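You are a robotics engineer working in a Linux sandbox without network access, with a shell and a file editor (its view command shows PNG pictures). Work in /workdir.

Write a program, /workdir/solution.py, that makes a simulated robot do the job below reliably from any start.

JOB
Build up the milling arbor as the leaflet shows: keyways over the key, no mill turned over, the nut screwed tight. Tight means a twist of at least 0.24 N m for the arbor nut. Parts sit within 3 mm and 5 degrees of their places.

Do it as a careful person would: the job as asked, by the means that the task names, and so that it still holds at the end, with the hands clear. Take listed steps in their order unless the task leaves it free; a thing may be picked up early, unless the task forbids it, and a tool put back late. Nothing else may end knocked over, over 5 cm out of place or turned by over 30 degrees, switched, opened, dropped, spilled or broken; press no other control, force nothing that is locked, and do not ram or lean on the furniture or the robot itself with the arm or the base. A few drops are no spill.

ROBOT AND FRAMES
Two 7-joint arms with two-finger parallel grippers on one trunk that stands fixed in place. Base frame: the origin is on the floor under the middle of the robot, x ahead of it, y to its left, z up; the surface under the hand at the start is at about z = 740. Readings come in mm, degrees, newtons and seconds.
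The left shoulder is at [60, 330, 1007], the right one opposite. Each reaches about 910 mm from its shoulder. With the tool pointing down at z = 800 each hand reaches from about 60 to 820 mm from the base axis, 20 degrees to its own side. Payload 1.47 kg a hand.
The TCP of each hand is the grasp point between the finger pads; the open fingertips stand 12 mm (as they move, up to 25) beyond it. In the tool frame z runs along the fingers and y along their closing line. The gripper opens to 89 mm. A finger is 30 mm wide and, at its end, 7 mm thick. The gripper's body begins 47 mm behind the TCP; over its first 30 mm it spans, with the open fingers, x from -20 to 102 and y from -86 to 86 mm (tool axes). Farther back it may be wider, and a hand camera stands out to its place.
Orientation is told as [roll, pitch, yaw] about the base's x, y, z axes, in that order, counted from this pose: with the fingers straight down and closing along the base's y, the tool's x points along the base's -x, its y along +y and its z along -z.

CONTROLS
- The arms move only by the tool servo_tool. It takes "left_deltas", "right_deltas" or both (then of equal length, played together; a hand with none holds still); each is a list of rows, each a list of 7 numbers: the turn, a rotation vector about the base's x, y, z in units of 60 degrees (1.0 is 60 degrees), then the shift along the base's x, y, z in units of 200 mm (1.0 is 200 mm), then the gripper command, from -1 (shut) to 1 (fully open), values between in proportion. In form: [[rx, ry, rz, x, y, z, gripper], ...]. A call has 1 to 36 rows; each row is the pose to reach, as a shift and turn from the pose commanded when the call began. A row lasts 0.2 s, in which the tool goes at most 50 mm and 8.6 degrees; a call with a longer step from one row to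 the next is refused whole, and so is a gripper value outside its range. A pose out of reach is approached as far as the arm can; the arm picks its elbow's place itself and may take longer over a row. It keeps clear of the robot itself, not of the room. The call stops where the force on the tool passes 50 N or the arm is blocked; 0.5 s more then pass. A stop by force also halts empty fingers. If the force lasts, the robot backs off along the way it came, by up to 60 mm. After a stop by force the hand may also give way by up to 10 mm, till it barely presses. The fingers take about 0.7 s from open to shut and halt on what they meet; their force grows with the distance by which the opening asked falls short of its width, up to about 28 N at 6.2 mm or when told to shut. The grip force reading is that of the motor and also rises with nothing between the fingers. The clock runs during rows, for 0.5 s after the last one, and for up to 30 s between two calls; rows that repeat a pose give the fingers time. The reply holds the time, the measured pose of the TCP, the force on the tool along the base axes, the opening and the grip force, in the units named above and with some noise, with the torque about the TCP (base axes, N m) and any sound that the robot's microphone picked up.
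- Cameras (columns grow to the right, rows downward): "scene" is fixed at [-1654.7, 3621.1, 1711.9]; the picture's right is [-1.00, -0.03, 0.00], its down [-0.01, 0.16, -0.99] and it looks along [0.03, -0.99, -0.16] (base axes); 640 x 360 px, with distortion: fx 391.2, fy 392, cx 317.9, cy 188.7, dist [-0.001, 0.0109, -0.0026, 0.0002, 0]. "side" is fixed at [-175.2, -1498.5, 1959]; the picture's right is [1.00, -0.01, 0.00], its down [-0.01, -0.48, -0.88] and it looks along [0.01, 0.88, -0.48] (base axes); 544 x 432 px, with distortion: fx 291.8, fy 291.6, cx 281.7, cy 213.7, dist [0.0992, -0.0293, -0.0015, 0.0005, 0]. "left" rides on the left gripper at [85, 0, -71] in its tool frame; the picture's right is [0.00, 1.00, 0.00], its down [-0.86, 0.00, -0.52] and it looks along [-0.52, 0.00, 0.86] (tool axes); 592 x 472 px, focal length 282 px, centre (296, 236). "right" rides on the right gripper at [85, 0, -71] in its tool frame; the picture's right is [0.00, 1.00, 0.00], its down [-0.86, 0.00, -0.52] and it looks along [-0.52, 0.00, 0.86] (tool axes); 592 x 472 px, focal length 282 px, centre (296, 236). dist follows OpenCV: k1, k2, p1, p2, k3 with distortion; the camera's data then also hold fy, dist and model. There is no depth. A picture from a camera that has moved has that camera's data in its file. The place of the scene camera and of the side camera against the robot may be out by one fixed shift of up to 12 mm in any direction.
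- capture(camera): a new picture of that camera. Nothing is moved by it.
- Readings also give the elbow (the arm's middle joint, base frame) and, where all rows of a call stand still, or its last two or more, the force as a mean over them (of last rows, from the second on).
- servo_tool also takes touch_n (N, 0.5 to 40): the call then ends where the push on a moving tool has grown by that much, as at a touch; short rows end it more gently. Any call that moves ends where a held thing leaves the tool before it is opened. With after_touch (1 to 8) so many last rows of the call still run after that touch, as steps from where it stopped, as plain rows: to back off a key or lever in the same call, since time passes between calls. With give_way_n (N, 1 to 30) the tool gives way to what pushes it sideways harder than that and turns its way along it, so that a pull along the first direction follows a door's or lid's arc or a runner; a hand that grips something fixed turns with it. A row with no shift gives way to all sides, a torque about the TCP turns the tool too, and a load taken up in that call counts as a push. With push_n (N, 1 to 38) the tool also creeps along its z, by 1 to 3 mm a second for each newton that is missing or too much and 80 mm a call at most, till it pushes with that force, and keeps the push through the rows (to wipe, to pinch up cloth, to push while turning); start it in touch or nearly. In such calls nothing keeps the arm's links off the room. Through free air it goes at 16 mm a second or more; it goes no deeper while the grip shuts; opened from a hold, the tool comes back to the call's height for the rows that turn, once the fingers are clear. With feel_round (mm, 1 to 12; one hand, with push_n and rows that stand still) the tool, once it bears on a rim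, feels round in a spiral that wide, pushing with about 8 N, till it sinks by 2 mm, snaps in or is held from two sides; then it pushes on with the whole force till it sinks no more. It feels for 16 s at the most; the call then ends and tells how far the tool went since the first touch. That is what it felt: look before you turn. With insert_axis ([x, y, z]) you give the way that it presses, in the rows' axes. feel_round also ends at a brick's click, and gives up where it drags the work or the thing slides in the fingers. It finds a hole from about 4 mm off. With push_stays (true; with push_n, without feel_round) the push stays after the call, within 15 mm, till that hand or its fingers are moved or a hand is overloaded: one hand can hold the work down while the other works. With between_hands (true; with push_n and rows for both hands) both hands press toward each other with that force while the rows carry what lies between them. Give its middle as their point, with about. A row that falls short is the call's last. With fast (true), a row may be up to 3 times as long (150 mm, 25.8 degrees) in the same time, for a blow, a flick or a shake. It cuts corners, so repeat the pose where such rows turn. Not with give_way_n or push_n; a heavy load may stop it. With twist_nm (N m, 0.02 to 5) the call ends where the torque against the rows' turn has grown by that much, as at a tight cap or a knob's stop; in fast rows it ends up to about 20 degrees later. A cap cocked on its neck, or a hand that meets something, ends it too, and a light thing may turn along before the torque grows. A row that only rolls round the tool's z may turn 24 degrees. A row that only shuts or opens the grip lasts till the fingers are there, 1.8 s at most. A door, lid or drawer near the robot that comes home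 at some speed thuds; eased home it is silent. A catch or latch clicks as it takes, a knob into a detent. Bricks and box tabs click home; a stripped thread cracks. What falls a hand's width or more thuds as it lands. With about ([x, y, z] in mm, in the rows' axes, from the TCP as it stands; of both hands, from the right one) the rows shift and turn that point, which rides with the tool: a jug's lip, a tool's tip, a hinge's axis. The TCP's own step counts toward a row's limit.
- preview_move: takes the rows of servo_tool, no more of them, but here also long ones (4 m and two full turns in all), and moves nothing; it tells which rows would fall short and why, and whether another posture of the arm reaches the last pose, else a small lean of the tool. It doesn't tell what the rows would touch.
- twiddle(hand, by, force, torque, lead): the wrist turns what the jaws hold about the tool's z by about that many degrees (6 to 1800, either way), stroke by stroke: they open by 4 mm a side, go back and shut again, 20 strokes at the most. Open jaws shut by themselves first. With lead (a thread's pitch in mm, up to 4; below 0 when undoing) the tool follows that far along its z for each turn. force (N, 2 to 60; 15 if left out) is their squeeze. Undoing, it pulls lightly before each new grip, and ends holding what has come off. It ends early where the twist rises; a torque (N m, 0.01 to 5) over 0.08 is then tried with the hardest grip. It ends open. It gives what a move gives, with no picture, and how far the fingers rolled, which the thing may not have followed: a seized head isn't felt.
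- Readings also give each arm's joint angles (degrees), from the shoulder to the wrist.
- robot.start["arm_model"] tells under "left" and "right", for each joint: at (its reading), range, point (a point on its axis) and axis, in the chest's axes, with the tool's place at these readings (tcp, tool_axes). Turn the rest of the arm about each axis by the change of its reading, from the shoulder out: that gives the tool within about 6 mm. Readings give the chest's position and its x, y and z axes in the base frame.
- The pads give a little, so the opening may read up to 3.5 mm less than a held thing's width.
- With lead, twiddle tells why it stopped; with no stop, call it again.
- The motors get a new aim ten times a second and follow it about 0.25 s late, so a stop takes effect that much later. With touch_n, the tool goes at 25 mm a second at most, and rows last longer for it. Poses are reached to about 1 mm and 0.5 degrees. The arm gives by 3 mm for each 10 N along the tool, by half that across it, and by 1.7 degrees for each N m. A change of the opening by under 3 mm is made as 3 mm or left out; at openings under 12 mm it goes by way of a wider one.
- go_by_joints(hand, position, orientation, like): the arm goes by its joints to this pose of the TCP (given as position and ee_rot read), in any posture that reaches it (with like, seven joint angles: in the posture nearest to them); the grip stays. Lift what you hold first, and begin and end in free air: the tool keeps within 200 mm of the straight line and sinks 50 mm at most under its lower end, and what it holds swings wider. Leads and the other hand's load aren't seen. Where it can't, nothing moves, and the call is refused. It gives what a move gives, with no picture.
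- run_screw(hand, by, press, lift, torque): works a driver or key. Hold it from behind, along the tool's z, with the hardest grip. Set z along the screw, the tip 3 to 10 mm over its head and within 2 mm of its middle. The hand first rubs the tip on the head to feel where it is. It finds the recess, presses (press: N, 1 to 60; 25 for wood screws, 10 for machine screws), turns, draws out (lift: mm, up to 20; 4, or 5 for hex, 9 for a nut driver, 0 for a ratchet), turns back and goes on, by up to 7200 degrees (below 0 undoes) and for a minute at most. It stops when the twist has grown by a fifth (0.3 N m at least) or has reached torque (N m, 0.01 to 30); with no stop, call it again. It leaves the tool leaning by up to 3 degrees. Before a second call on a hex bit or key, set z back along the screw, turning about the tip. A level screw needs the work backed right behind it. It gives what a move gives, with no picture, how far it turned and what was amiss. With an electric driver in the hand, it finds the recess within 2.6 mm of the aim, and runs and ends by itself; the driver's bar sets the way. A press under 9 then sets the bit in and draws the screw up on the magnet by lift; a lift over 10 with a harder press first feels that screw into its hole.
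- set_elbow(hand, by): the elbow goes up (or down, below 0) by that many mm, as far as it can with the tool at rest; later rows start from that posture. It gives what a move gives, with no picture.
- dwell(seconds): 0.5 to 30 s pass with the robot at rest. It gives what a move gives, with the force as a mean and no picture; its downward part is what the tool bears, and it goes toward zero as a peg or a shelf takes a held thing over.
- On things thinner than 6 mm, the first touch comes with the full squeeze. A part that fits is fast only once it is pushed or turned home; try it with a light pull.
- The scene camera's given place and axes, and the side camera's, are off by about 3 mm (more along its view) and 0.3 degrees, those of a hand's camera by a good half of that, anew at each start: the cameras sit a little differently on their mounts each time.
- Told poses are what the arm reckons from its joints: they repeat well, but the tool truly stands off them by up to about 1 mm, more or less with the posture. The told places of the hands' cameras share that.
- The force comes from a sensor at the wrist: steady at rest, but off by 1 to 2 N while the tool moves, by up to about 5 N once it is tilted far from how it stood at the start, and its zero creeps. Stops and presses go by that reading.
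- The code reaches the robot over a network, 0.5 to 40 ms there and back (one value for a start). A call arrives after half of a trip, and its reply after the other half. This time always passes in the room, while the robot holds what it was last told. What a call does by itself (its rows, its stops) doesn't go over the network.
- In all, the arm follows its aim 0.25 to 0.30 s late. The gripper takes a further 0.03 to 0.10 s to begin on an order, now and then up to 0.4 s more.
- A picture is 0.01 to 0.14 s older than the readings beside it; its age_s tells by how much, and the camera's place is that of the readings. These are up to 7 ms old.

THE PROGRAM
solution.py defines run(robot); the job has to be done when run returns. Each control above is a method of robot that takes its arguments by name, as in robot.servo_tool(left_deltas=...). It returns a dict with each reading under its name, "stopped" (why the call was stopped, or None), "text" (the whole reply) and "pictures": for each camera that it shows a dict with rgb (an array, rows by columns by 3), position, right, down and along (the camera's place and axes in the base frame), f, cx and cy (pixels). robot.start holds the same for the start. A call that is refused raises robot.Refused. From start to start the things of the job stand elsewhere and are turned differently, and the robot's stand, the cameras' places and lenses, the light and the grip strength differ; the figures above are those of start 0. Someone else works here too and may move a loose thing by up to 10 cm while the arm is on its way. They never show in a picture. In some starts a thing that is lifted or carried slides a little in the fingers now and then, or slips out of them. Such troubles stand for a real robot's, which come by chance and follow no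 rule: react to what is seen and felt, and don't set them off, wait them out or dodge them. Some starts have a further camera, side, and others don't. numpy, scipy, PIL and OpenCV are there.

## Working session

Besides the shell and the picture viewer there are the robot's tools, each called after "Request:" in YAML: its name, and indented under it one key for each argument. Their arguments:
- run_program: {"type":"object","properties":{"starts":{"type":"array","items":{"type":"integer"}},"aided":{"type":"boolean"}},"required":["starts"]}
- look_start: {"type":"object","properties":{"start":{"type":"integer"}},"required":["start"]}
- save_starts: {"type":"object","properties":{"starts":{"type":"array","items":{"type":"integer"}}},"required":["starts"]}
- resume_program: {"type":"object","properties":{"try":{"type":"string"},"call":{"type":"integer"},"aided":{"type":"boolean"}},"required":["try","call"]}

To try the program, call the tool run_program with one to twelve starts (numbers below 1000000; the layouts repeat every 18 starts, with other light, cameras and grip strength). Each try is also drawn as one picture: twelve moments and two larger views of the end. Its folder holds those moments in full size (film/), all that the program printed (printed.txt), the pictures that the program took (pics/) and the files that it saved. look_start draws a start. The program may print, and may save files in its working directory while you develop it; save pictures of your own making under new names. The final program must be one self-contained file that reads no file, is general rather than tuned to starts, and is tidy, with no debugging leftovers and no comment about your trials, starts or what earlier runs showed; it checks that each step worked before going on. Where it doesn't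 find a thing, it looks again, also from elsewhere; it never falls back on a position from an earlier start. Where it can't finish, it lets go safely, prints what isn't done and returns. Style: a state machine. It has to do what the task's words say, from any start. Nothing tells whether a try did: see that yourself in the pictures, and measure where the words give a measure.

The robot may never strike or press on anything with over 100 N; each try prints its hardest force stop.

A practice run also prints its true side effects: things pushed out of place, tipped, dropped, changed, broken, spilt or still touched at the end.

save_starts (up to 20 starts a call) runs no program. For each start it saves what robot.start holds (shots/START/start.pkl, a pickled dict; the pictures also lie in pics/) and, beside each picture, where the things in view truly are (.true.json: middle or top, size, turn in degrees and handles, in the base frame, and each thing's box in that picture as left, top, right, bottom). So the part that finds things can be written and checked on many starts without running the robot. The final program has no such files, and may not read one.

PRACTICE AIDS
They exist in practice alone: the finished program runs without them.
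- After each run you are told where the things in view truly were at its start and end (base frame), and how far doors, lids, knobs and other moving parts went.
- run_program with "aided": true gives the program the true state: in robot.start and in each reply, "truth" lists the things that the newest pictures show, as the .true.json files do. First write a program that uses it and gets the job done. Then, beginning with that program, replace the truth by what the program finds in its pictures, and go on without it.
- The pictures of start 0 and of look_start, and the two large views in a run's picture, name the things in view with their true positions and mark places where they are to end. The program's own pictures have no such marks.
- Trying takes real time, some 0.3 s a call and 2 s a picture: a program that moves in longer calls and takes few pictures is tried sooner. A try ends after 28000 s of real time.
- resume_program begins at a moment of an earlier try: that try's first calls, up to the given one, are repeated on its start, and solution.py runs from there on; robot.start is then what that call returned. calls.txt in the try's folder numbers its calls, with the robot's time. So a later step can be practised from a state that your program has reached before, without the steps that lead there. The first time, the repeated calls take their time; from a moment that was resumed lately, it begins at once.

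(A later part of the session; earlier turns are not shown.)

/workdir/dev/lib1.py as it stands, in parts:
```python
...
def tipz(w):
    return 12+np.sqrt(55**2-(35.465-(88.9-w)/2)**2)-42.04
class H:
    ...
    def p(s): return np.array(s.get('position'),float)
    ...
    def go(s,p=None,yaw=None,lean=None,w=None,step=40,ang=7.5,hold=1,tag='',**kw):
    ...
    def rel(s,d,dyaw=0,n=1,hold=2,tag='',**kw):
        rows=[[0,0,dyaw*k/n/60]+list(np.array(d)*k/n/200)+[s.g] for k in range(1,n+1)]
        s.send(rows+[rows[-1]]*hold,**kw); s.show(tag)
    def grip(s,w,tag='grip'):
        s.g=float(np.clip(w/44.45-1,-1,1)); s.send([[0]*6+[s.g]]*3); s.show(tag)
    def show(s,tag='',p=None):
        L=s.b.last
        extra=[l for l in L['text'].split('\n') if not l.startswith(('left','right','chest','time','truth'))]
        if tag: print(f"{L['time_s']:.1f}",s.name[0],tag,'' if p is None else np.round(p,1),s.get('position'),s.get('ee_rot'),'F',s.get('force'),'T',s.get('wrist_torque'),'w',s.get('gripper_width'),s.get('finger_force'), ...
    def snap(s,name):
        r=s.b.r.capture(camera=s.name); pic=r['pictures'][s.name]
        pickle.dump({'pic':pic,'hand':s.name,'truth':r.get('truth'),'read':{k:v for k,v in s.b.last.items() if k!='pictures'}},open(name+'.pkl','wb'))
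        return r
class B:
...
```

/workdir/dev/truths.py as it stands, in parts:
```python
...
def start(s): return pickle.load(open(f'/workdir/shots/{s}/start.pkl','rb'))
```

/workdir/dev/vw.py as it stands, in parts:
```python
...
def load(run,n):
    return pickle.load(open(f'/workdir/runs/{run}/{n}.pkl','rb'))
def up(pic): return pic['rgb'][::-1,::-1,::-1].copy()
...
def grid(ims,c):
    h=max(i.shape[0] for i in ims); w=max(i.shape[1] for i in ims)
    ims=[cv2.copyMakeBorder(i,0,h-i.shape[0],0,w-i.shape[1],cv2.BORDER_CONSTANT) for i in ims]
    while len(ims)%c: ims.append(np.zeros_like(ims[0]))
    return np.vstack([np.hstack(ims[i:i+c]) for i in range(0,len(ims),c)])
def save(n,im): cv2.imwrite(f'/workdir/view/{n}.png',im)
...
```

```bash
cd /workdir; head -64 runs/004_start0/printed.txt | sed -E "s/\['stopped in row ([0-9]+) .*changed.*/TOUCH\1/; s/ T \[[^]]*\]//" | cut -c1-220
```

```text
10.6 l long1  [506.9, 93.4, 766.3] [0.5, -0.1, 90.3] F [0.0, -0.1, 0.6] w 26.8 27.7 q4,7 [119.9, -64.9] 
16.3 l err (2, 0) dk 0 [592.    0.  975.3] [591.7, 0.2, 975.1] [-0.3, 0.1, 115.3] F [-0.2, 0.2, 0.2] w 0.0 22.8 q4,7 [72.7, -34.5] 
17.9 l in  [591.4, 0.2, 968.9] [-0.3, 0.0, 115.3] F [-0.6, 0.3, 1.0] w 0.0 22.8 q4,7 [73.6, -34.5] TOUCH5
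     bottom 942.6
19.0 l   yield  [591.5, 0.2, 968.9] [-0.3, 0.1, 115.3] F [-0.2, 0.1, 0.5] w 0.0 22.3 q4,7 [73.6, -34.5] 
20.2 l in  [591.5, 0.2, 968.9] [-0.3, 0.0, 115.3] F [-0.3, -0.1, 0.5] w 0.0 22.8 q4,7 [73.5, -34.5] TOUCH3
     bottom 942.6
21.3 l   yield  [591.6, 0.1, 968.9] [-0.3, 0.1, 115.3] F [-0.4, -0.2, 0.4] w 0.0 23.1 q4,7 [73.6, -34.5] 
22.5 l in  [591.6, 0.1, 968.9] [-0.3, 0.0, 115.3] F [-0.1, -0.1, 0.7] w 0.0 22.9 q4,7 [73.5, -34.4] TOUCH3
     bottom 942.6
23.6 l   yield  [591.6, 0.1, 968.9] [-0.3, 0.1, 115.3] F [0.0, -0.2, 0.3] w 0.0 22.4 q4,7 [73.6, -34.4] 
24.8 l in  [591.7, 0.1, 968.9] [-0.3, 0.0, 115.3] F [0.0, -0.3, 0.9] w 0.0 22.6 q4,7 [73.5, -34.4] TOUCH3
     bottom 942.6
25.9 l   yield  [591.7, 0.1, 968.9] [-0.3, 0.1, 115.3] F [0.0, -0.2, 0.5] w 0.0 23.2 q4,7 [73.5, -34.4] 
27.1 l in  [591.7, -0.0, 968.9] [-0.3, 0.0, 115.3] F [-0.4, -0.2, 0.7] w 0.0 22.2 q4,7 [73.4, -34.4] TOUCH3
     bottom 942.6
28.2 l   yield  [591.7, -0.0, 968.9] [-0.3, 0.1, 115.3] F [0.0, -0.2, 0.6] w 0.0 23.1 q4,7 [73.5, -34.4] 
29.4 l in  [591.8, -0.0, 968.9] [-0.3, 0.0, 115.3] F [-0.3, -0.3, 0.9] w 0.0 23.2 q4,7 [73.4, -34.4] TOUCH3
     bottom 942.6
30.5 l   yield  [591.8, -0.0, 968.9] [-0.3, 0.1, 115.3] F [-0.1, -0.4, 0.3] w 0.0 23.0 q4,7 [73.5, -34.4] 
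[]
44.9 r side1  [717.3, -253.5, 763.7] [0.0, 0.1, -89.9] F [-0.2, 0.2, 0.0] w 52.0 28.0 q4,7 [71.2, -106.5] 
52.4 r err (0, 0) dk 7 [590.    0.  972.7] [589.9, -1.0, 971.9] [0.0, 0.3, -13.1] F [0.0, 0.2, -1.1] w 52.0 28.2 q4,7 [71.7, -150.8] 
57.7 r in  [590.0, 1.5, 909.0] [0.1, 0.3, -13.1] F [0.7, 3.4, 0.2] w 52.0 27.9 q4,7 [79.1, -151.8] TOUCH24
     bottom 885.3
58.8 r   yield  [590.0, 1.5, 909.0] [0.0, 0.3, -13.1] F [0.2, 1.4, 0.3] w 52.0 28.0 q4,7 [78.9, -151.7] 
60.0 r in  [590.0, 1.5, 908.9] [0.0, 0.3, -13.1] F [0.3, 0.9, 0.2] w 52.0 27.7 q4,7 [78.9, -151.6] TOUCH3
     bottom 885.2
61.1 r   yield  [590.0, 1.5, 909.0] [0.0, 0.3, -13.1] F [0.2, 0.6, 0.0] w 52.0 27.4 q4,7 [78.9, -151.6] 
62.2 r in  [590.0, 1.5, 908.9] [0.0, 0.3, -13.1] F [0.1, 0.3, 0.5] w 52.0 28.1 q4,7 [79.0, -151.5] TOUCH3
     bottom 885.2
63.4 r   yield  [590.0, 1.5, 908.9] [0.0, 0.3, -13.1] F [0.1, 0.3, 0.1] w 52.0 27.3 q4,7 [79.0, -151.5] 
64.5 r in  [590.0, 1.5, 908.9] [0.0, 0.3, -13.1] F [0.1, 0.4, 0.2] w 52.0 28.1 q4,7 [79.0, -151.4] TOUCH3
     bottom 885.2
65.7 r   yield  [590.0, 1.5, 909.0] [0.0, 0.3, -13.1] F [0.3, 0.4, 0.0] w 52.0 28.1 q4,7 [79.0, -151.4] 
66.8 r in  [590.0, 1.5, 908.9] [0.0, 0.3, -13.1] F [0.1, 0.2, 0.3] w 52.0 27.3 q4,7 [79.0, -151.3] TOUCH3
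     bottom 885.2
67.9 r   yield  [590.0, 1.5, 908.9] [0.0, 0.3, -13.1] F [0.2, 0.4, 0.2] w 52.0 27.5 q4,7 [79.0, -151.3] 
69.1 r in  [590.0, 1.5, 908.9] [0.0, 0.3, -13.1] F [0.1, 0.6, 0.0] w 52.0 27.9 q4,7 [79.0, -151.1] TOUCH3
     bottom 885.2
70.2 r   yield  [590.0, 1.5, 908.9] [0.0, 0.3, -13.1] F [-0.2, 0.4, 0.1] w 52.0 28.2 q4,7 [79.0, -151.2] 
[]
85.3 l short1  [435.8, 153.2, 766.5] [0.0, 0.0, -119.6] F [-0.1, 0.2, 0.4] w 26.8 27.7 q4,7 [140.3, 90.4] 
94.8 l err (0, 3) dk 0 [590.    3.  975.5] [590.3, 2.1, 975.3] [-0.1, 0.0, 84.8] F [0.2, 0.3, -0.3] w 26.8 27.9 q4,7 [72.8, -55.8] 
97.1 l in  [589.9, 0.6, 958.5] [-0.1, 0.1, 84.8] F [0.4, -1.7, 0.8] w 26.8 28.3 q4,7 [75.3, -55.5] TOUCH9
     bottom 932.0
98.3 l   yield  [589.8, 1.0, 958.8] [-0.1, 0.1, 84.8] F [0.2, -2.4, 1.1] w 26.8 28.1 q4,7 [75.4, -55.6] 
103.0 l in  [590.2, -0.2, 899.5] [0.0, 0.3, 84.8] F [-0.3, -4.1, 0.9] w 26.8 27.8 q4,7 [81.6, -54.7] 
     bottom 873.0
[]
117.4 r slab  [445.6, -61.9, 765.7] [0.2, -0.1, -90.3] F [0.0, 0.3, 0.1] w 41.6 27.3 q4,7 [128.4, -66.0] 
130.2 r err (0, 0) dk -14 [590.    0.  974.7] [590.8, -0.3, 974.9] [-0.1, 0.0, 12.6] F [0.0, 0.3, -1.2] w 41.6 27.4 q4,7 [69.5, 175.3] 
132.5 r in  [590.3, 1.5, 956.1] [0.2, -0.1, 12.7] F [1.9, 3.1, -2.3] w 41.6 27.5 q4,7 [72.3, 174.6] TOUCH9
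     bottom 930.4
133.6 r   yield  [590.3, 1.5, 956.1] [0.2, -0.1, 12.7] F [1.5, 2.8, -2.1] w 41.6 27.6 q4,7 [72.3, 174.6] 
137.5 r in  [590.4, 1.6, 913.2] [0.1, 0.0, 12.6] F [0.1, 1.0, 0.4] w 41.6 27.3 q4,7 [77.0, 173.3] TOUCH17
     bottom 887.5
138.7 r   yield  [590.3, 1.6, 913.2] [0.1, 0.0, 12.6] F [0.1, 0.5, 0.4] w 41.6 27.6 q4,7 [77.0, 173.3] 
139.8 r in  [590.3, 1.6, 913.1] [0.1, 0.0, 12.7] F [0.7, 0.6, 0.3] w 41.6 27.4 q4,7 [77.0, 173.3] TOUCH3
     bottom 887.4
141.0 r   yield  [590.3, 1.6, 913.1] [0.1, 0.0, 12.7] F [0.2, 0.3, 0.4] w 41.6 28.0 q4,7 [77.0, 173.4] 
142.1 r in  [590.4, 1.6, 913.1] [0.1, 0.0, 12.7] F [0.1, 0.4, 0.2] w 41.6 27.7 q4,7 [77.0, 173.4] TOUCH3
     bottom 887.4
143.2 r   yield  [590.3, 1.6, 913.1] [0.1, 0.0, 12.7] F [-0.2, 0.2, 0.3] w 41.6 27.8 q4,7 [77.0, 173.4] 
```

View /workdir/runs/004_start0/film.png

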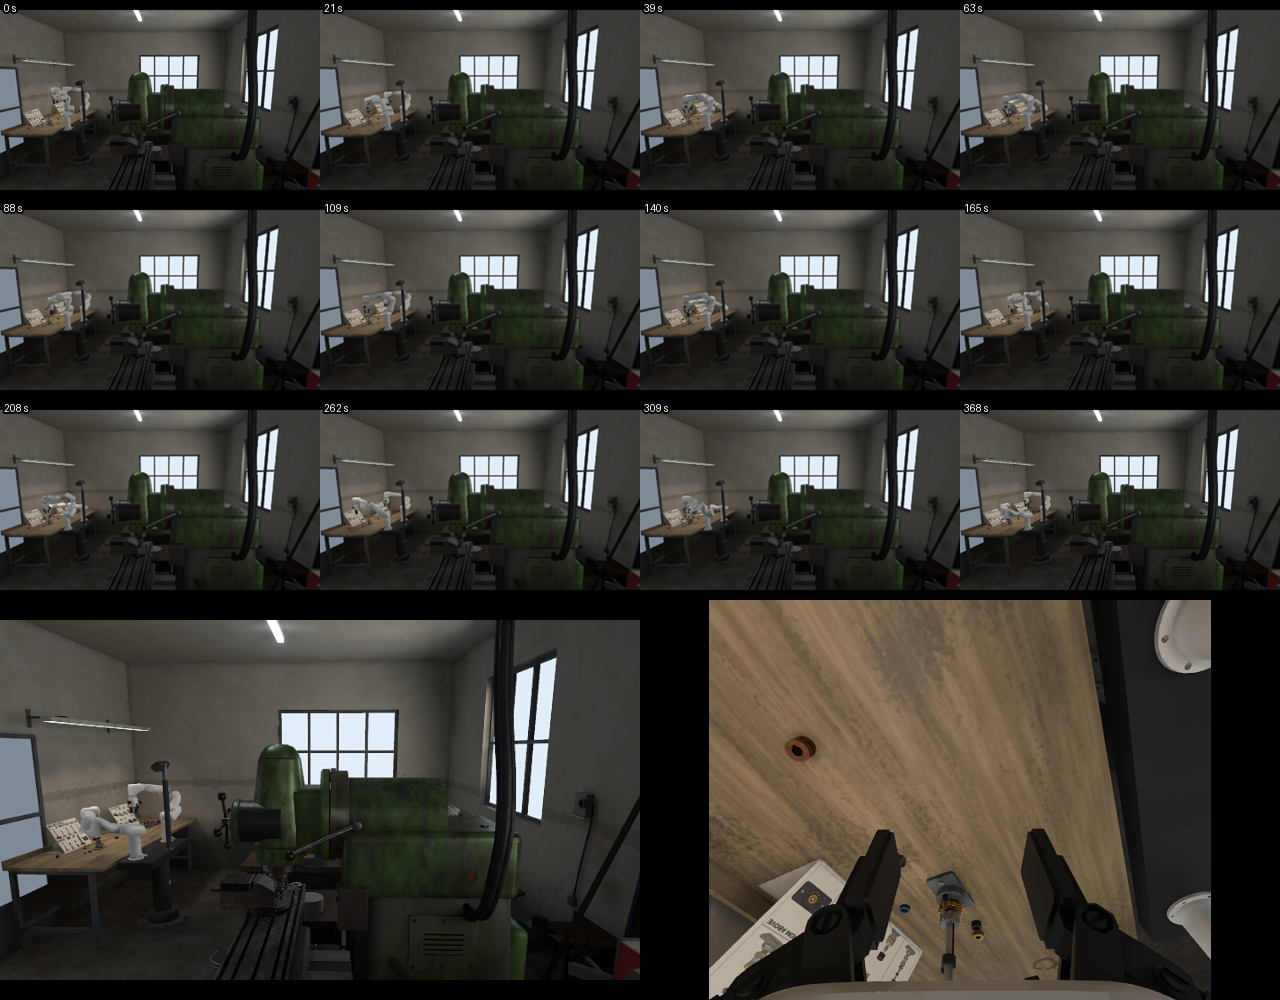

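```bash
cd /workdir; tail -n +65 runs/004_start0/printed.txt | grep -v yield | grep -v "in  \[" | grep -v bottom | sed -E "s/\['stopped in row ([0-9]+) .*changed.*/TOUCH\1/; s/ T \[[^]]*\]//" | cut -c1-200 | head -30; cd dev; python3 -c "
from vw import *
r='004_start0'
for n in ['long1_pre','long1_held','long1_over','long1_after','side1_after','short1_after','slab_after','short2_after','side2_after','long2_after','angle_after']:
    d=load(r,n); t=d['truth']; print(n,type(t).__name__,[(x['name'],x['centre'],x['yaw'],x['tilt']) for x in (t['things'] if isinstance(t,dict) else t) if abs(x['centre'][0]-560)<90 and abs(x['centre'][1])<110], d['read']['text'].split('\n')[-1][:80])
save('a',grid([up(load(r,n)['pic']) for n in ['long1_held','long1_over','long1_after','short2_after','angle_pre','angle_held']],3))
"
```

```text
[]
161.4 l short2  [497.5, 34.5, 766.3] [0.1, -0.1, 19.7] F [0.0, -0.1, -0.1] w 26.8 27.8 q4,7 [114.5, -115.5] 
176.0 l err (-3, -3) dk 0 [587.   -3.  975.3] [586.6, -2.5, 975.2] [0.0, 0.1, -25.0] F [-0.1, 0.2, -0.1] w 26.8 27.9 q4,7 [72.4, 175.1] 
[]
211.7 r side2  [731.1, -168.6, 764.7] [-0.1, 0.2, -29.9] F [-0.5, 0.2, 0.7] w 51.6 27.9 q4,7 [55.7, -112.2] 
223.4 r err (0, 0) dk 0 [590.    0.  973.7] [590.0, 0.1, 973.7] [-0.1, 0.0, 87.9] F [-0.5, 0.0, 0.3] w 0.0 17.1 q4,7 [69.8, 149.2] 
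[]
258.7 l long2  [701.2, 176.7, 766.8] [0.2, 0.0, 20.0] F [-0.2, -0.1, 0.7] w 26.8 27.8 q4,7 [71.1, -119.7] 
271.9 l err (0, 0) dk 25 [590.    0.  975.8] [589.3, 0.2, 975.7] [0.1, 0.1, -70.2] F [0.2, 0.2, -0.2] w 26.8 28.2 q4,7 [70.6, 162.4] 
[]
309.3 r angle  [652.6, -141.4, 768.1] [0.1, -0.4, -19.9] F [0.7, 1.0, 6.0] w 38.8 27.7 q4,7 [83.7, -106.8] 
322.0 r err (0, 0) dk 0 [590.    0.  977.1] [589.8, -0.1, 977.0] [0.1, -0.3, 65.4] F [-0.2, 0.3, 0.1] w 0.0 22.6 q4,7 [68.6, 174.8] 
[]
356.8 l far  [706.3, 10.6, 841.2] [-0.2, -8.4, -19.5] F [0.2, 0.1, 0.1] w 0.0 22.9 q4,7 [56.2, -148.0] 
365.2 l set [480.  200.  841.2] [480.2, 199.9, 840.9] [-0.2, -7.6, 0.0] F [0.1, -0.1, 0.3] w 0.0 22.8 q4,7 [133.2, -110.2] 
366.8 l grip  [480.2, 199.9, 840.9] [-0.2, -7.6, 0.0] F [0.2, 0.0, 0.2] w 46.8 0.0 q4,7 [133.2, -110.2] 
Traceback (most recent call last):
  File "solution.py", line 102, in run
    t=near(r,[480,200])[0]; print(t)
      ~~~~~~~~~~~~~~~~~^^^
IndexError: list index out of range
long1_pre list [('short collar', [498.0, 34.0, 744.0], -45.0, 0), ('long collar', [507.0, 94.0, 748.0], -115.0, 0)] chest axes: [[1.0, 0.0, 0.0], [0.0, 1.0, 0.0], [0.0, 0.0, 1.0]]
long1_held list [('short collar', [498.0, 34.0, 744.0], -45.0, 0), ('long collar', [507.0, 95.0, 789.0], -115.0, 1)] chest axes: [[1.0, 0.0, 0.0], [0.0, 1.0, 0.0], [0.0, 0.0, 1.0]]
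long1_over list [] chest axes: [[1.0, 0.0, 0.0], [0.0, 1.0, 0.0], [0.0, 0.0, 1.0]]
long1_after list [] chest axes: [[1.0, 0.0, 0.0], [0.0, 1.0, 0.0], [0.0, 0.0, 1.0]]
side1_after list [] chest axes: [[1.0, 0.0, 0.0], [0.0, 1.0, 0.0], [0.0, 0.0, 1.0]]
short1_after list [] chest axes: [[1.0, 0.0, 0.0], [0.0, 1.0, 0.0], [0.0, 0.0, 1.0]]
slab_after list [] chest axes: [[1.0, 0.0, 0.0], [0.0, 1.0, 0.0], [0.0, 0.0, 1.0]]
short2_after list [] heard: thud, thud
side2_after list [] chest axes: [[1.0, 0.0, 0.0], [0.0, 1.0, 0.0], [0.0, 0.0, 1.0]]
long2_after list [] chest axes: [[1.0, 0.0, 0.0], [0.0, 1.0, 0.0], [0.0, 0.0, 1.0]]
angle_after list [] chest axes: [[1.0, 0.0, 0.0], [0.0, 1.0, 0.0], [0.0, 0.0, 1.0]]
```

View /workdir/view/a.png

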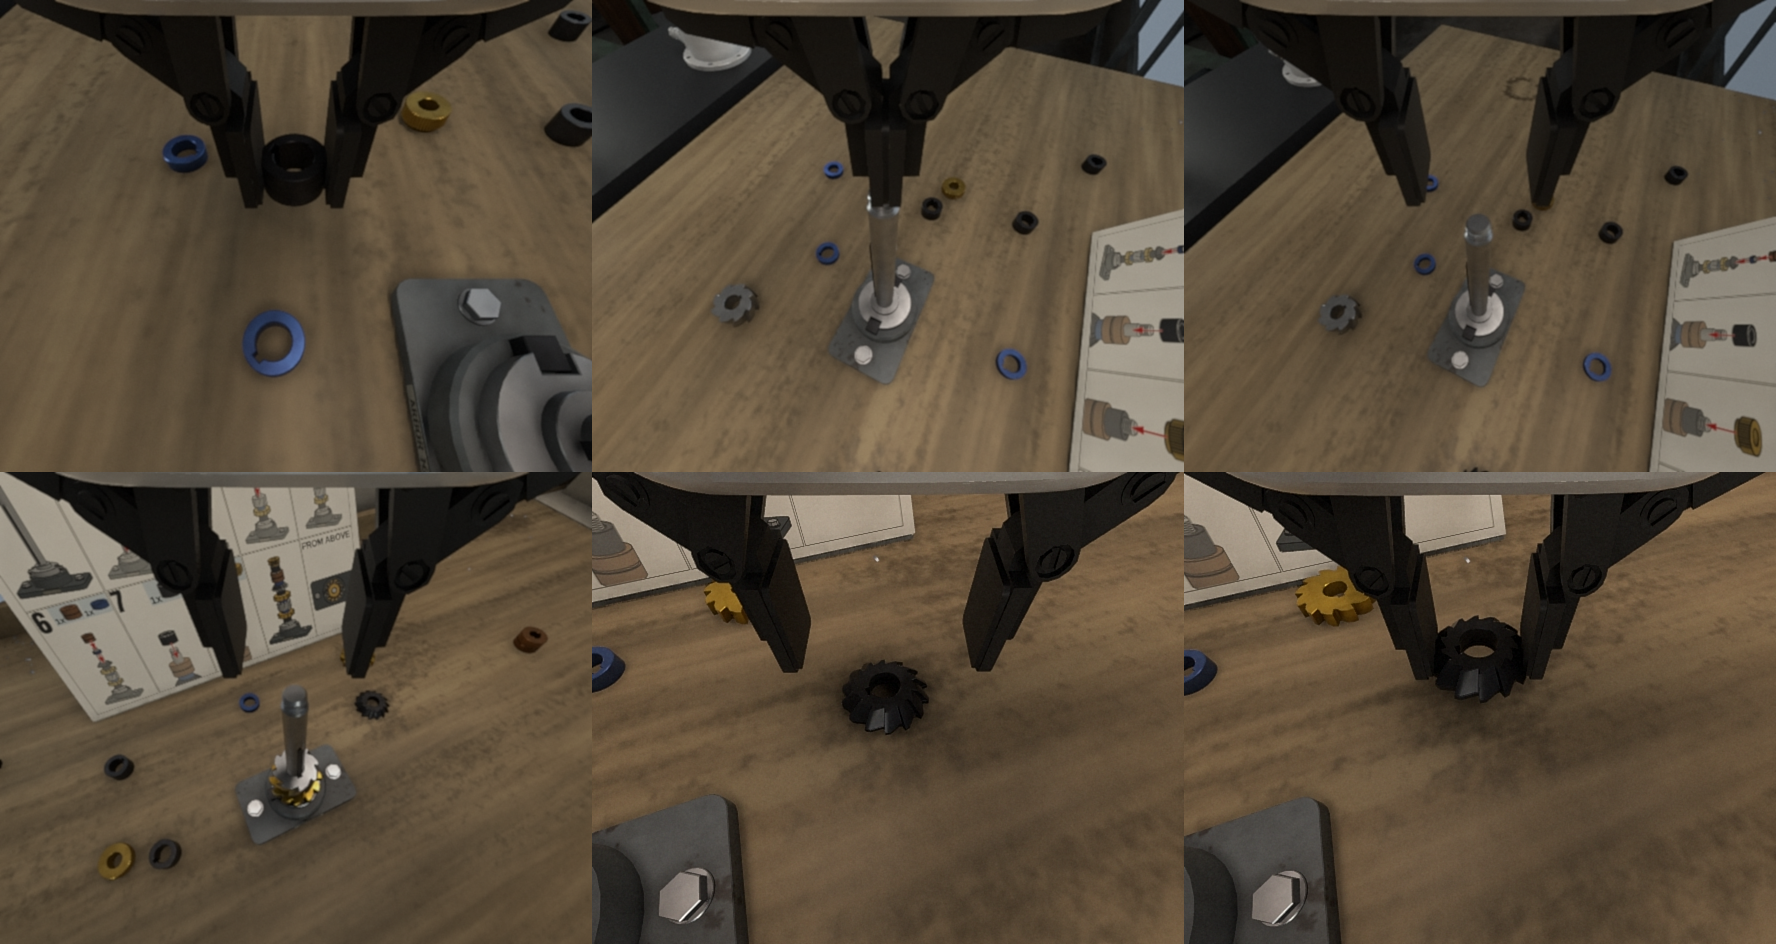

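```bash
cd /workdir/dev; python3 -c "
from vw import *
r='004_start0'
for n in ['long1_held','long1_over','side1_pre','side1_over','side1_after','short1_pre','side2_held','side2_over','long2_pre','angle_held','angle_over','staged']:
    d=load(r,n); t=d['truth']; print(n,[(x['name'],x['centre'],x['yaw'],x['tilt']) for x in t][:4],len(t), [l for l in d['read']['text'].split('\n') if not l.startswith(('left_','right_','chest','time'))])
save('a',grid([up(load(r,n)['pic']) for n in ['side2_held','side2_over','angle_over','far_pre','long2_over','long2_after']],3))
"; sed -n 1,16p ../runs/004_start0/calls.txt
```

```text
long1_held [('long collar', [701.0, 177.0, 748.0], 25.0, 0), ('side mill', [718.0, -254.0, 745.0], -160.0, 0), ('short collar', [436.0, 153.0, 744.0], 65.0, 0), ('slab mill', [446.0, -62.0, 750.0], 153.0, 0)] 13 ["left joints allow a turn about the tool's z of: [120.0, -280.0]"]
long1_over [] 0 ["left joints allow a turn about the tool's z of: [150.0, -220.0]"]
side1_pre [] 0 ["right joints allow a turn about the tool's z of: [280.0, -100.0]"]
side1_over [] 0 ["right joints allow a turn about the tool's z of: [340.0, -30.0]"]
side1_after [] 0 ["right joints allow a turn about the tool's z of: [340.0, -30.0]"]
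short1_pre [] 0 ["left joints allow a turn about the tool's z of: [300.0, -90.0]"]
side2_held [] 0 ["right joints allow a turn about the tool's z of: [290.0, -60.0]"]
side2_over [] 0 ["right joints allow a turn about the tool's z of: [30.0, -330.0]"]
long2_pre [] 0 ["left joints allow a turn about the tool's z of: [50.0, -310.0]"]
angle_held [] 0 ["right joints allow a turn about the tool's z of: [280.0, -60.0]"]
angle_over [] 0 ["right joints allow a turn about the tool's z of: [0.0, -350.0]"]
staged [] 0 ["left joints allow a turn about the tool's z of: [60.0, -330.0]"]
1 2.0 s servo_tool
2 5.2 s servo_tool
3 6.9 s servo_tool
4 6.9 s capture
5 9.1 s servo_tool
6 10.6 s servo_tool
7 12.0 s servo_tool
8 12.0 s capture
9 13.4 s servo_tool
10 15.2 s servo_tool
11 16.3 s servo_tool
12 16.3 s capture
13 17.9 s servo_tool
14 19.0 s servo_tool
15 20.2 s servo_tool
16 21.3 s servo_tool
```

View /workdir/view/a.png

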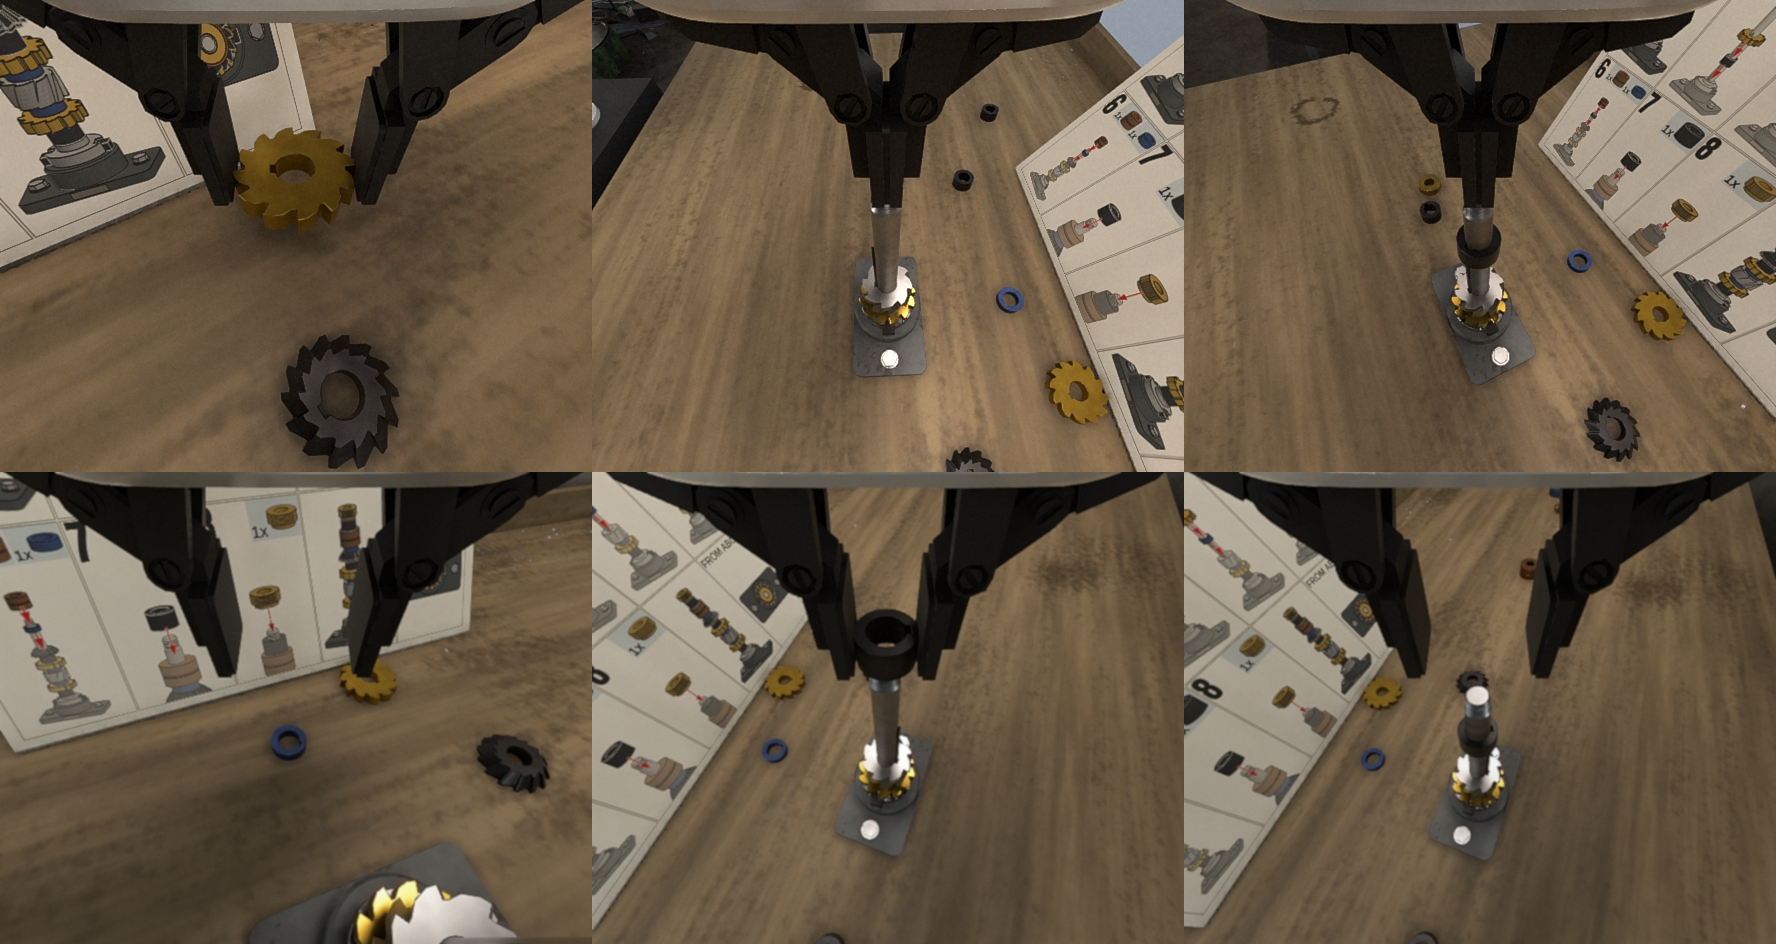

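```bash
cd /workdir; sed -i "s/        if tag: print(f\"{L/        if tag or L['stopped'] or 'heard' in L['text']: print(f\"{L/; s/e\[:70\] if/e[:120] if/" dev/lib1.py; cat dev/lib1.py > solution.py; cat >> solution.py <<'EOF'
def run(robot):
    b=B(robot); L,R=b.L,b.Rt
    T=robot.start['truth']
    t=[x for x in T if x['name']=='angle mill'][0]; xy=np.array(t['centre'][:2])
    h=R if xy[1]<0 else L; o=L if h is R else R; sg=-1 if h is R else 1
    o.go([350,-350*sg,1100],0,0)
    y1=-90*sg if False else 90*sg
    y1=-20 if h is R else 20
    for k,back in enumerate([0.3,1.0,2.0]):
        h.go([*xy,1000],y1,0,w=56)
        h.go([*xy,790],y1,0); r=h.snap(f'pre{k}')
        tt=[x for x in r['truth'] if x['name']=='angle mill']
        if not tt: print('no truth'); return
        xy=np.array(tt[0]['centre'][:2])
        h.go([*xy,766],y1,0,step=15,touch_n=5,tag='low')
        h.rel([0,0,-7],n=7,touch_n=2,tag='touch'); print('tip z',h.p[2]-tipz(56))
        h.rel([0,0,back+0.0],tag='back'); z=h.p[2]
        h.grip(0)
        h.go([*xy,z+20],y1,0,step=10,tag='lift'); r=h.snap(f'held{k}'); print([(x['centre'],x['yaw'],x['tilt']) for x in r['truth'] if x['name']=='angle mill'])
        h.go([*xy,980],y1,0,tag='up'); h.go([*xy,980],y1+60*sg,0,tag='turn'); r=h.snap(f'high{k}'); print([(x['centre'],x['yaw'],x['tilt']) for x in r['truth'] if x['name']=='angle mill'])
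        h.go([*xy,980],y1,0); h.go([*xy,z+10],y1,0); h.go([*xy,z-1],y1,0,step=5,touch_n=3,tag='set'); h.grip(60)
    h.go([*xy,1000],y1,0,w=47)
    if h is R:
        h.go([400,-100,1050],0,0)
        o.go([400,250,1100],0,0); o.go([400,250,1100],90,0); o.go([400,220,1150],90,70,tag='view'); o.snap('hand0')
        h.go([400,-100,1050],-90,0); o.snap('hand1')
EOF
```

```text
(no output)
```

Request:
run_program:
  starts: [0,7,1]
  aided: true

```text
start 0: the program ran to its end; ended at 86 s after 57 calls; force stops 0; side effects: none; picture: runs/005_start0/film.png
truly, at the start (base frame, mm): long collar middle [701.0, 177.0, 748.0], turned 25.0 degrees; side mill middle [718.0, -254.0, 745.0], turned -160.0 degrees; short collar middle [436.0, 153.0, 744.0], turned 65.0 degrees; slab mill middle [446.0, -62.0, 750.0], turned 153.0 degrees; short collar middle [498.0, 34.0, 744.0], turned -45.0 degrees; side mill middle [731.0, -168.0, 745.0], turned 152.0 degrees; long collar middle [507.0, 94.0, 748.0], turned -115.0 degrees; angle mill middle [652.0, -143.0, 745.0], turned -175.0 degrees; short collar middle [723.0, 7.0, 744.0], turned -46.0 degrees; running bush middle [645.0, -421.0, 751.0], turned -14.0 degrees; long collar middle [771.0, 322.0, 748.0], turned -4.0 degrees; arbor nut middle [602.0, 192.0, 747.0], turned -124.0 degrees
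truly, at the end (base frame, mm): side mill middle [718.0, -254.0, 745.0], turned -160.0 degrees; short collar middle [436.0, 153.0, 744.0], turned 65.0 degrees; slab mill middle [446.0, -62.0, 750.0], turned 153.0 degrees; short collar middle [498.0, 34.0, 744.0], turned -45.0 degrees; side mill middle [731.0, -168.0, 745.0], turned 152.0 degrees; long collar middle [507.0, 94.0, 748.0], turned -115.0 degrees; angle mill middle [649.0, -147.0, 745.0], turned -174.0 degrees; short collar middle [723.0, 7.0, 744.0], turned -46.0 degrees; running bush middle [645.0, -421.0, 751.0], turned -14.0 degrees; arbor nut middle [602.0, 192.0, 747.0], turned -124.0 degrees
[([651.0, -145.0, 765.0], -174.0, 0)]
39.1 r up [ 652. -144.  980.] [652.2, -144.2, 980.2] [0.0, 0.0, -20.1] F [-0.2, 0.1, -0.6] T [-0.01, -0.03, 0.01] w 48.0 27.8 q4,7 [72.5, -155.6] 
41.5 r turn [ 652. -144.  980.] [652.4, -144.1, 980.4] [0.1, -0.1, -80.0] F [0.2, 0.3, -0.9] T [-0.04, 0.02, 0.0] w 48.0 27.8 q4,7 [72.0, -99.7] 
[([652.0, -144.0, 962.0], 125.0, 0)]
47.5 r set [ 652.  -144.   761.9] [651.7, -143.3, 763.2] [0.3, 0.1, -19.6] F [0.4, 0.1, 0.4] T [-0.05, 0.0, 0.01] w 48.0 27.5 q4,7 [87.6, -162.7] ['stopped in row 4 (right hand): the force on the tool changed by as much as was asked; the commanded pose now lies on the']
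48.8 r grip  [651.7, -143.2, 763.2] [0.3, 0.1, -19.6] F [0.3, 0.1, 0.0] T [-0.01, 0.03, 0.0] w 60.0 0.0 q4,7 [87.6, -162.7] 
54.4 r low [ 651. -144.  766.] [651.2, -143.7, 765.7] [-0.1, 0.1, -20.0] F [0.2, 0.1, 0.2] T [-0.02, 0.03, 0.0] w 56.0 0.0 q4,7 [87.5, -161.7] 
56.2 r touch  [651.5, -144.1, 762.0] [-0.1, 0.1, -20.1] F [0.1, 0.3, 0.3] T [-0.05, -0.01, 0.0] w 56.0 0.0 q4,7 [87.5, -161.8] ['stopped in row 6 (right hand): the force on the tool changed by as much as was asked; the commanded pose now lies on the']
tip z 740.4315726358573
57.4 r back  [651.5, -144.4, 763.8] [-0.1, 0.1, -20.1] F [0.1, 0.5, -0.2] T [-0.07, 0.0, 0.0] w 56.0 0.1 q4,7 [87.5, -161.7] 
59.0 r grip  [652.3, -143.5, 766.8] [0.1, 0.0, -20.1] F [0.3, 0.4, 4.8] T [-0.15, 0.09, 0.0] w 43.6 27.5 q4,7 [87.3, -161.6] 
60.1 r lift [ 651.  -144.   783.8] [649.6, -144.6, 780.9] [0.2, 0.2, -20.0] F [-0.1, 0.4, -1.2] T [-0.05, -0.01, 0.0] w 43.6 27.9 q4,7 [88.1, -161.4] 
[([648.0, -147.0, 760.0], -174.0, 2)]
61.9 r up [ 651. -144.  980.] [651.1, -143.9, 980.3] [-0.2, -0.2, -19.9] F [0.1, 0.2, -1.0] T [-0.03, 0.0, 0.0] w 43.6 27.9 q4,7 [72.9, -155.6] 
64.5 r turn [ 651. -144.  980.] [651.5, -144.1, 979.6] [0.1, 0.0, -79.7] F [0.1, 0.3, -0.9] T [-0.04, 0.01, 0.0] w 43.6 27.9 q4,7 [72.6, -99.1] 
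[([649.0, -144.0, 959.0], 126.0, 2)]
70.2 r set [ 651.  -144.   762.8] [651.4, -144.2, 766.7] [-0.1, 0.2, -19.8] F [0.0, 0.5, 0.2] T [-0.06, 0.02, 0.0] w 43.6 27.4 q4,7 [87.3, -161.7] ['stopped in row 4 (right hand): the force on the tool changed by as much as was asked; the commanded pose now lies on the']
71.5 r grip  [651.4, -144.3, 766.6] [-0.1, 0.2, -19.8] F [0.2, 0.2, 0.2] T [-0.03, 0.02, 0.0] w 60.4 0.1 q4,7 [87.3, -161.7] 
83.0 l view [ 400.  220. 1150.] [400.2, 220.0, 1150.3] [-0.4, 70.2, 89.7] F [-0.4, -0.2, -0.1] T [0.01, -0.02, 0.05] w 88.8 0.1 q4,7 [131.6, -106.2]

start 7: the program ran to its end; ended at 84 s after 57 calls; force stops 0; side effects: none; picture: runs/005_start7/film.png
truly, at the start (base frame, mm): long collar middle [719.0, 228.0, 748.0], turned -154.0 degrees; side mill middle [769.0, 55.0, 745.0], turned 87.0 degrees; short collar middle [788.0, 439.0, 744.0], turned -121.0 degrees; slab mill middle [619.0, -218.0, 750.0], turned 153.0 degrees; short collar middle [567.0, 288.0, 744.0], turned 4.0 degrees; side mill middle [603.0, -23.0, 745.0], turned 108.0 degrees; long collar middle [600.0, 342.0, 748.0], turned 169.0 degrees; angle mill middle [501.0, -76.0, 745.0], turned 86.0 degrees; short collar middle [637.0, 259.0, 744.0], turned -1.0 degrees; running bush middle [759.0, -91.0, 751.0], turned 145.0 degrees; long collar middle [694.0, 298.0, 748.0], turned -138.0 degrees; arbor nut middle [679.0, 431.0, 747.0], turned -154.0 degrees
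truly, at the end (base frame, mm): side mill middle [769.0, 55.0, 745.0], turned 87.0 degrees; slab mill middle [619.0, -218.0, 750.0], turned 153.0 degrees; side mill middle [603.0, -23.0, 745.0], turned 108.0 degrees; angle mill middle [503.0, -66.0, 745.0], turned 84.0 degrees; running bush middle [759.0, -91.0, 751.0], turned 145.0 degrees
.0] 
35.2 r grip  [503.9, -67.9, 763.4] [0.1, 0.1, -19.9] F [-0.3, -0.5, 0.2] T [0.03, -0.03, 0.0] w 47.5 27.8 q4,7 [117.9, -120.9] 
36.4 r lift [503.  -68.  783.1] [502.4, -68.2, 782.5] [0.1, 0.1, -19.9] F [-0.1, 0.1, -1.0] T [-0.02, -0.01, 0.0] w 47.5 27.6 q4,7 [118.1, -121.5] 
[([501.0, -68.0, 765.0], 84.0, 0)]
38.2 r up [503. -68. 980.] [503.3, -68.3, 980.9] [0.0, 0.2, -20.4] F [0.3, 0.1, -0.9] T [-0.02, 0.03, 0.0] w 47.5 27.5 q4,7 [104.6, -126.7] 
40.5 r turn [503. -68. 980.] [502.7, -67.6, 979.7] [-0.2, -0.2, -79.7] F [-0.1, 0.3, -0.9] T [-0.06, -0.02, 0.0] w 47.5 27.5 q4,7 [104.7, -67.5] 
[([502.0, -67.0, 962.0], 24.0, 1)]
46.2 r set [503.  -68.  762.1] [504.0, -68.0, 763.6] [0.1, -0.3, -19.9] F [0.4, -0.2, 1.0] T [-0.05, 0.01, 0.0] w 47.5 28.2 q4,7 [118.0, -119.5] 
47.6 r grip  [503.1, -67.8, 762.4] [0.1, -0.4, -19.8] F [-0.3, 0.1, -0.2] T [-0.02, -0.05, 0.0] w 60.0 0.0 q4,7 [118.2, -119.4] 
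53.2 r low [503. -67. 766.] [502.9, -66.1, 766.7] [0.0, 0.0, -19.9] F [-0.2, 0.0, 0.1] T [-0.02, -0.03, 0.0] w 55.9 0.1 q4,7 [117.8, -120.3] 
55.2 r touch  [503.6, -65.9, 761.8] [0.0, 0.0, -20.0] F [-0.3, 0.0, 0.1] T [-0.03, -0.04, 0.0] w 55.9 0.3 q4,7 [117.6, -120.1] ['stopped in row 7 (right hand): the force on the tool changed by as much as was asked; the commanded pose now lies on the']
tip z 740.2315726358572
56.3 r back  [503.5, -66.7, 764.0] [0.1, 0.0, -19.9] F [0.0, 0.0, -0.1] T [0.0, 0.01, 0.0] w 55.9 0.1 q4,7 [117.8, -120.3] 
57.7 r grip  [503.6, -66.7, 764.2] [0.1, 0.0, -19.9] F [0.0, 0.1, 0.1] T [0.0, -0.01, 0.0] w 47.5 27.6 q4,7 [117.8, -120.3] 
58.8 r lift [503. -67. 784.] [503.1, -66.9, 783.5] [0.1, 0.0, -19.9] F [0.1, -0.2, -1.0] T [0.03, 0.0, -0.01] w 47.5 28.3 q4,7 [117.8, -121.1] 
[([503.0, -67.0, 765.0], 84.0, 0)]
60.6 r up [503. -67. 980.] [502.9, -66.8, 980.6] [-0.3, 0.0, -20.0] F [-0.2, 0.0, -1.0] T [0.01, -0.05, 0.0] w 47.5 28.0 q4,7 [104.4, -126.5] 
63.0 r turn [503. -67. 980.] [503.0, -66.9, 979.7] [0.1, 0.1, -79.9] F [-0.1, 0.0, -1.0] T [0.01, -0.02, 0.0] w 47.5 28.0 q4,7 [105.0, -67.4] 
[([503.0, -67.0, 961.0], 24.0, 0)]
68.7 r set [503. -67. 763.] [503.5, -66.7, 764.2] [0.4, -0.1, -20.0] F [0.2, -0.7, 1.4] T [0.04, -0.07, -0.01] w 47.5 28.4 q4,7 [118.0, -119.5] 
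70.0 r grip  [503.5, -66.6, 763.1] [0.4, -0.1, -20.0] F [-0.2, -0.1, -0.1] T [0.02, -0.03, 0.01] w 60.0 0.0 q4,7 [118.0, -119.5] 
80.8 l view [ 400.  220. 1150.] [399.2, 220.2, 1149.8] [0.0, 69.8, 89.7] F [0.2, 0.4, 0.0] T [-0.01, 0.0, -0.04] w 88.8 0.0 q4,7 [135.1, -78.7]

start 1: the program ran to its end; ended at 74 s after 50 calls; force stops 0; side effects: none; picture: runs/005_start1/film.png
truly, at the start (base frame, mm): long collar middle [416.0, 366.0, 748.0], turned -177.0 degrees; side mill middle [661.0, 299.0, 745.0], turned 5.0 degrees; short collar middle [673.0, 152.0, 744.0], turned 144.0 degrees; slab mill middle [554.0, -4.0, 750.0], turned 71.0 degrees; short collar middle [745.0, 490.0, 744.0], turned -146.0 degrees; side mill middle [723.0, 64.0, 745.0], turned -137.0 degrees; long collar middle [734.0, 369.0, 748.0], turned 96.0 degrees; angle mill middle [462.0, 210.0, 745.0], turned 37.0 degrees; short collar middle [555.0, 270.0, 744.0], turned 25.0 degrees; running bush middle [647.0, 49.0, 751.0], turned 76.0 degrees; long collar middle [642.0, 447.0, 748.0], turned 102.0 degrees; arbor nut middle [470.0, 485.0, 747.0], turned -131.0 degrees
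truly, at the end (base frame, mm): long collar middle [416.0, 366.0, 748.0], turned -177.0 degrees; side mill middle [661.0, 299.0, 745.0], turned 5.0 degrees; short collar middle [673.0, 152.0, 744.0], turned 144.0 degrees; slab mill middle [554.0, -4.0, 750.0], turned 71.0 degrees; short collar middle [745.0, 490.0, 744.0], turned -146.0 degrees; side mill middle [723.0, 64.0, 745.0], turned -137.0 degrees; long collar middle [734.0, 369.0, 748.0], turned 96.0 degrees; angle mill middle [420.0, 253.0, 745.0], turned 33.0 degrees; short collar middle [555.0, 270.0, 744.0], turned 25.0 degrees; running bush middle [647.0, 49.0, 751.0], turned 76.0 degrees; long collar middle [642.0, 447.0, 748.0], turned 102.0 degrees
.09, -0.01] w 0.0 22.7 q4,7 [148.5, -154.3] 
37.0 l lift [421.  262.  792.8] [418.7, 262.6, 789.9] [0.0, 0.1, 19.8] F [0.5, -0.1, 0.1] T [0.02, 0.08, 0.0] w 0.0 23.3 q4,7 [150.4, -150.5] 
[([414.0, 269.0, 745.0], 32.0, 0)]
38.8 l up [421. 262. 980.] [421.5, 261.5, 980.0] [0.0, 0.1, 19.7] F [0.1, 0.1, -0.2] T [-0.01, 0.03, 0.0] w 0.0 22.9 q4,7 [134.6, -138.7] 
41.4 l turn [421. 262. 980.] [421.2, 262.3, 979.9] [0.1, 0.1, 80.2] F [-0.1, -0.3, 0.0] T [0.05, -0.01, 0.0] w 0.0 22.5 q4,7 [134.8, -82.3] 
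[([414.0, 269.0, 745.0], 32.0, 0)]
47.0 l set [421.  262.  771.8] [420.7, 261.7, 775.5] [0.2, 0.0, 19.9] F [-0.4, -0.2, -0.2] T [0.04, -0.04, -0.01] w 0.0 23.2 q4,7 [150.2, -153.3] ['stopped in row 4 (left hand): the force on the tool changed by as much as was asked; the commanded pose now lies on the ']
48.7 l grip  [420.8, 261.6, 775.4] [0.2, -0.1, 19.9] F [0.2, -0.1, 0.4] T [0.02, 0.04, 0.0] w 60.1 0.0 q4,7 [150.2, -153.4] 
54.4 l low [420. 254. 766.] [420.2, 253.4, 766.7] [-0.1, 0.1, 20.1] F [0.2, 0.1, 0.2] T [0.0, 0.03, 0.0] w 55.9 0.0 q4,7 [150.0, -154.6] 
56.4 l touch  [421.1, 253.2, 762.2] [-0.1, 0.1, 20.1] F [0.6, -0.1, 0.4] T [0.01, 0.07, -0.01] w 55.9 0.1 q4,7 [149.7, -155.7] ['stopped in row 7 (left hand): the force on the tool changed by as much as was asked; the commanded pose now lies on the ']
tip z 740.6315726358573
57.5 l back  [420.4, 253.2, 764.5] [-0.1, 0.1, 20.1] F [0.0, -0.3, 0.3] T [0.05, 0.01, -0.01] w 55.9 0.1 q4,7 [149.9, -155.1] 
59.0 l grip  [420.7, 253.7, 764.6] [-0.2, 0.0, 20.0] F [0.4, -1.1, 2.4] T [-0.06, 0.05, -0.01] w 47.6 27.2 q4,7 [150.0, -155.4] 
60.2 l lift [420.  254.  784.5] [419.8, 253.6, 784.3] [-0.1, 0.0, 20.1] F [0.0, 0.0, -0.7] T [0.01, 0.01, -0.01] w 47.6 27.4 q4,7 [150.0, -150.4] 
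[([420.0, 253.0, 765.0], 33.0, 0)]
62.0 l up [420. 254. 980.] [420.0, 254.8, 980.0] [0.5, -0.1, 20.0] F [0.1, -0.2, -0.9] T [0.04, 0.02, -0.01] w 47.6 28.1 q4,7 [134.6, -137.8] 
64.5 l turn [420. 254. 980.] [419.9, 254.1, 980.1] [-0.2, 0.1, 79.8] F [0.1, 0.1, -0.6] T [-0.01, 0.01, 0.0] w 47.6 27.8 q4,7 [135.1, -81.9] 
[([420.0, 254.0, 961.0], 92.0, 0)]
70.4 l set [420.  254.  763.5] [420.3, 253.6, 764.7] [0.0, -0.1, 20.2] F [0.2, 0.2, 0.5] T [-0.02, 0.03, 0.0] w 47.6 27.5 q4,7 [150.1, -154.2] ['stopped in row 4 (left hand): the force on the tool changed by as much as was asked; the commanded pose now lies on the ']
71.8 l grip  [420.3, 253.6, 764.7] [0.0, -0.1, 20.2] F [0.2, 0.0, 0.2] T [0.01, 0.03, -0.01] w 60.3 0.2 q4,7 [150.1, -154.2]
```

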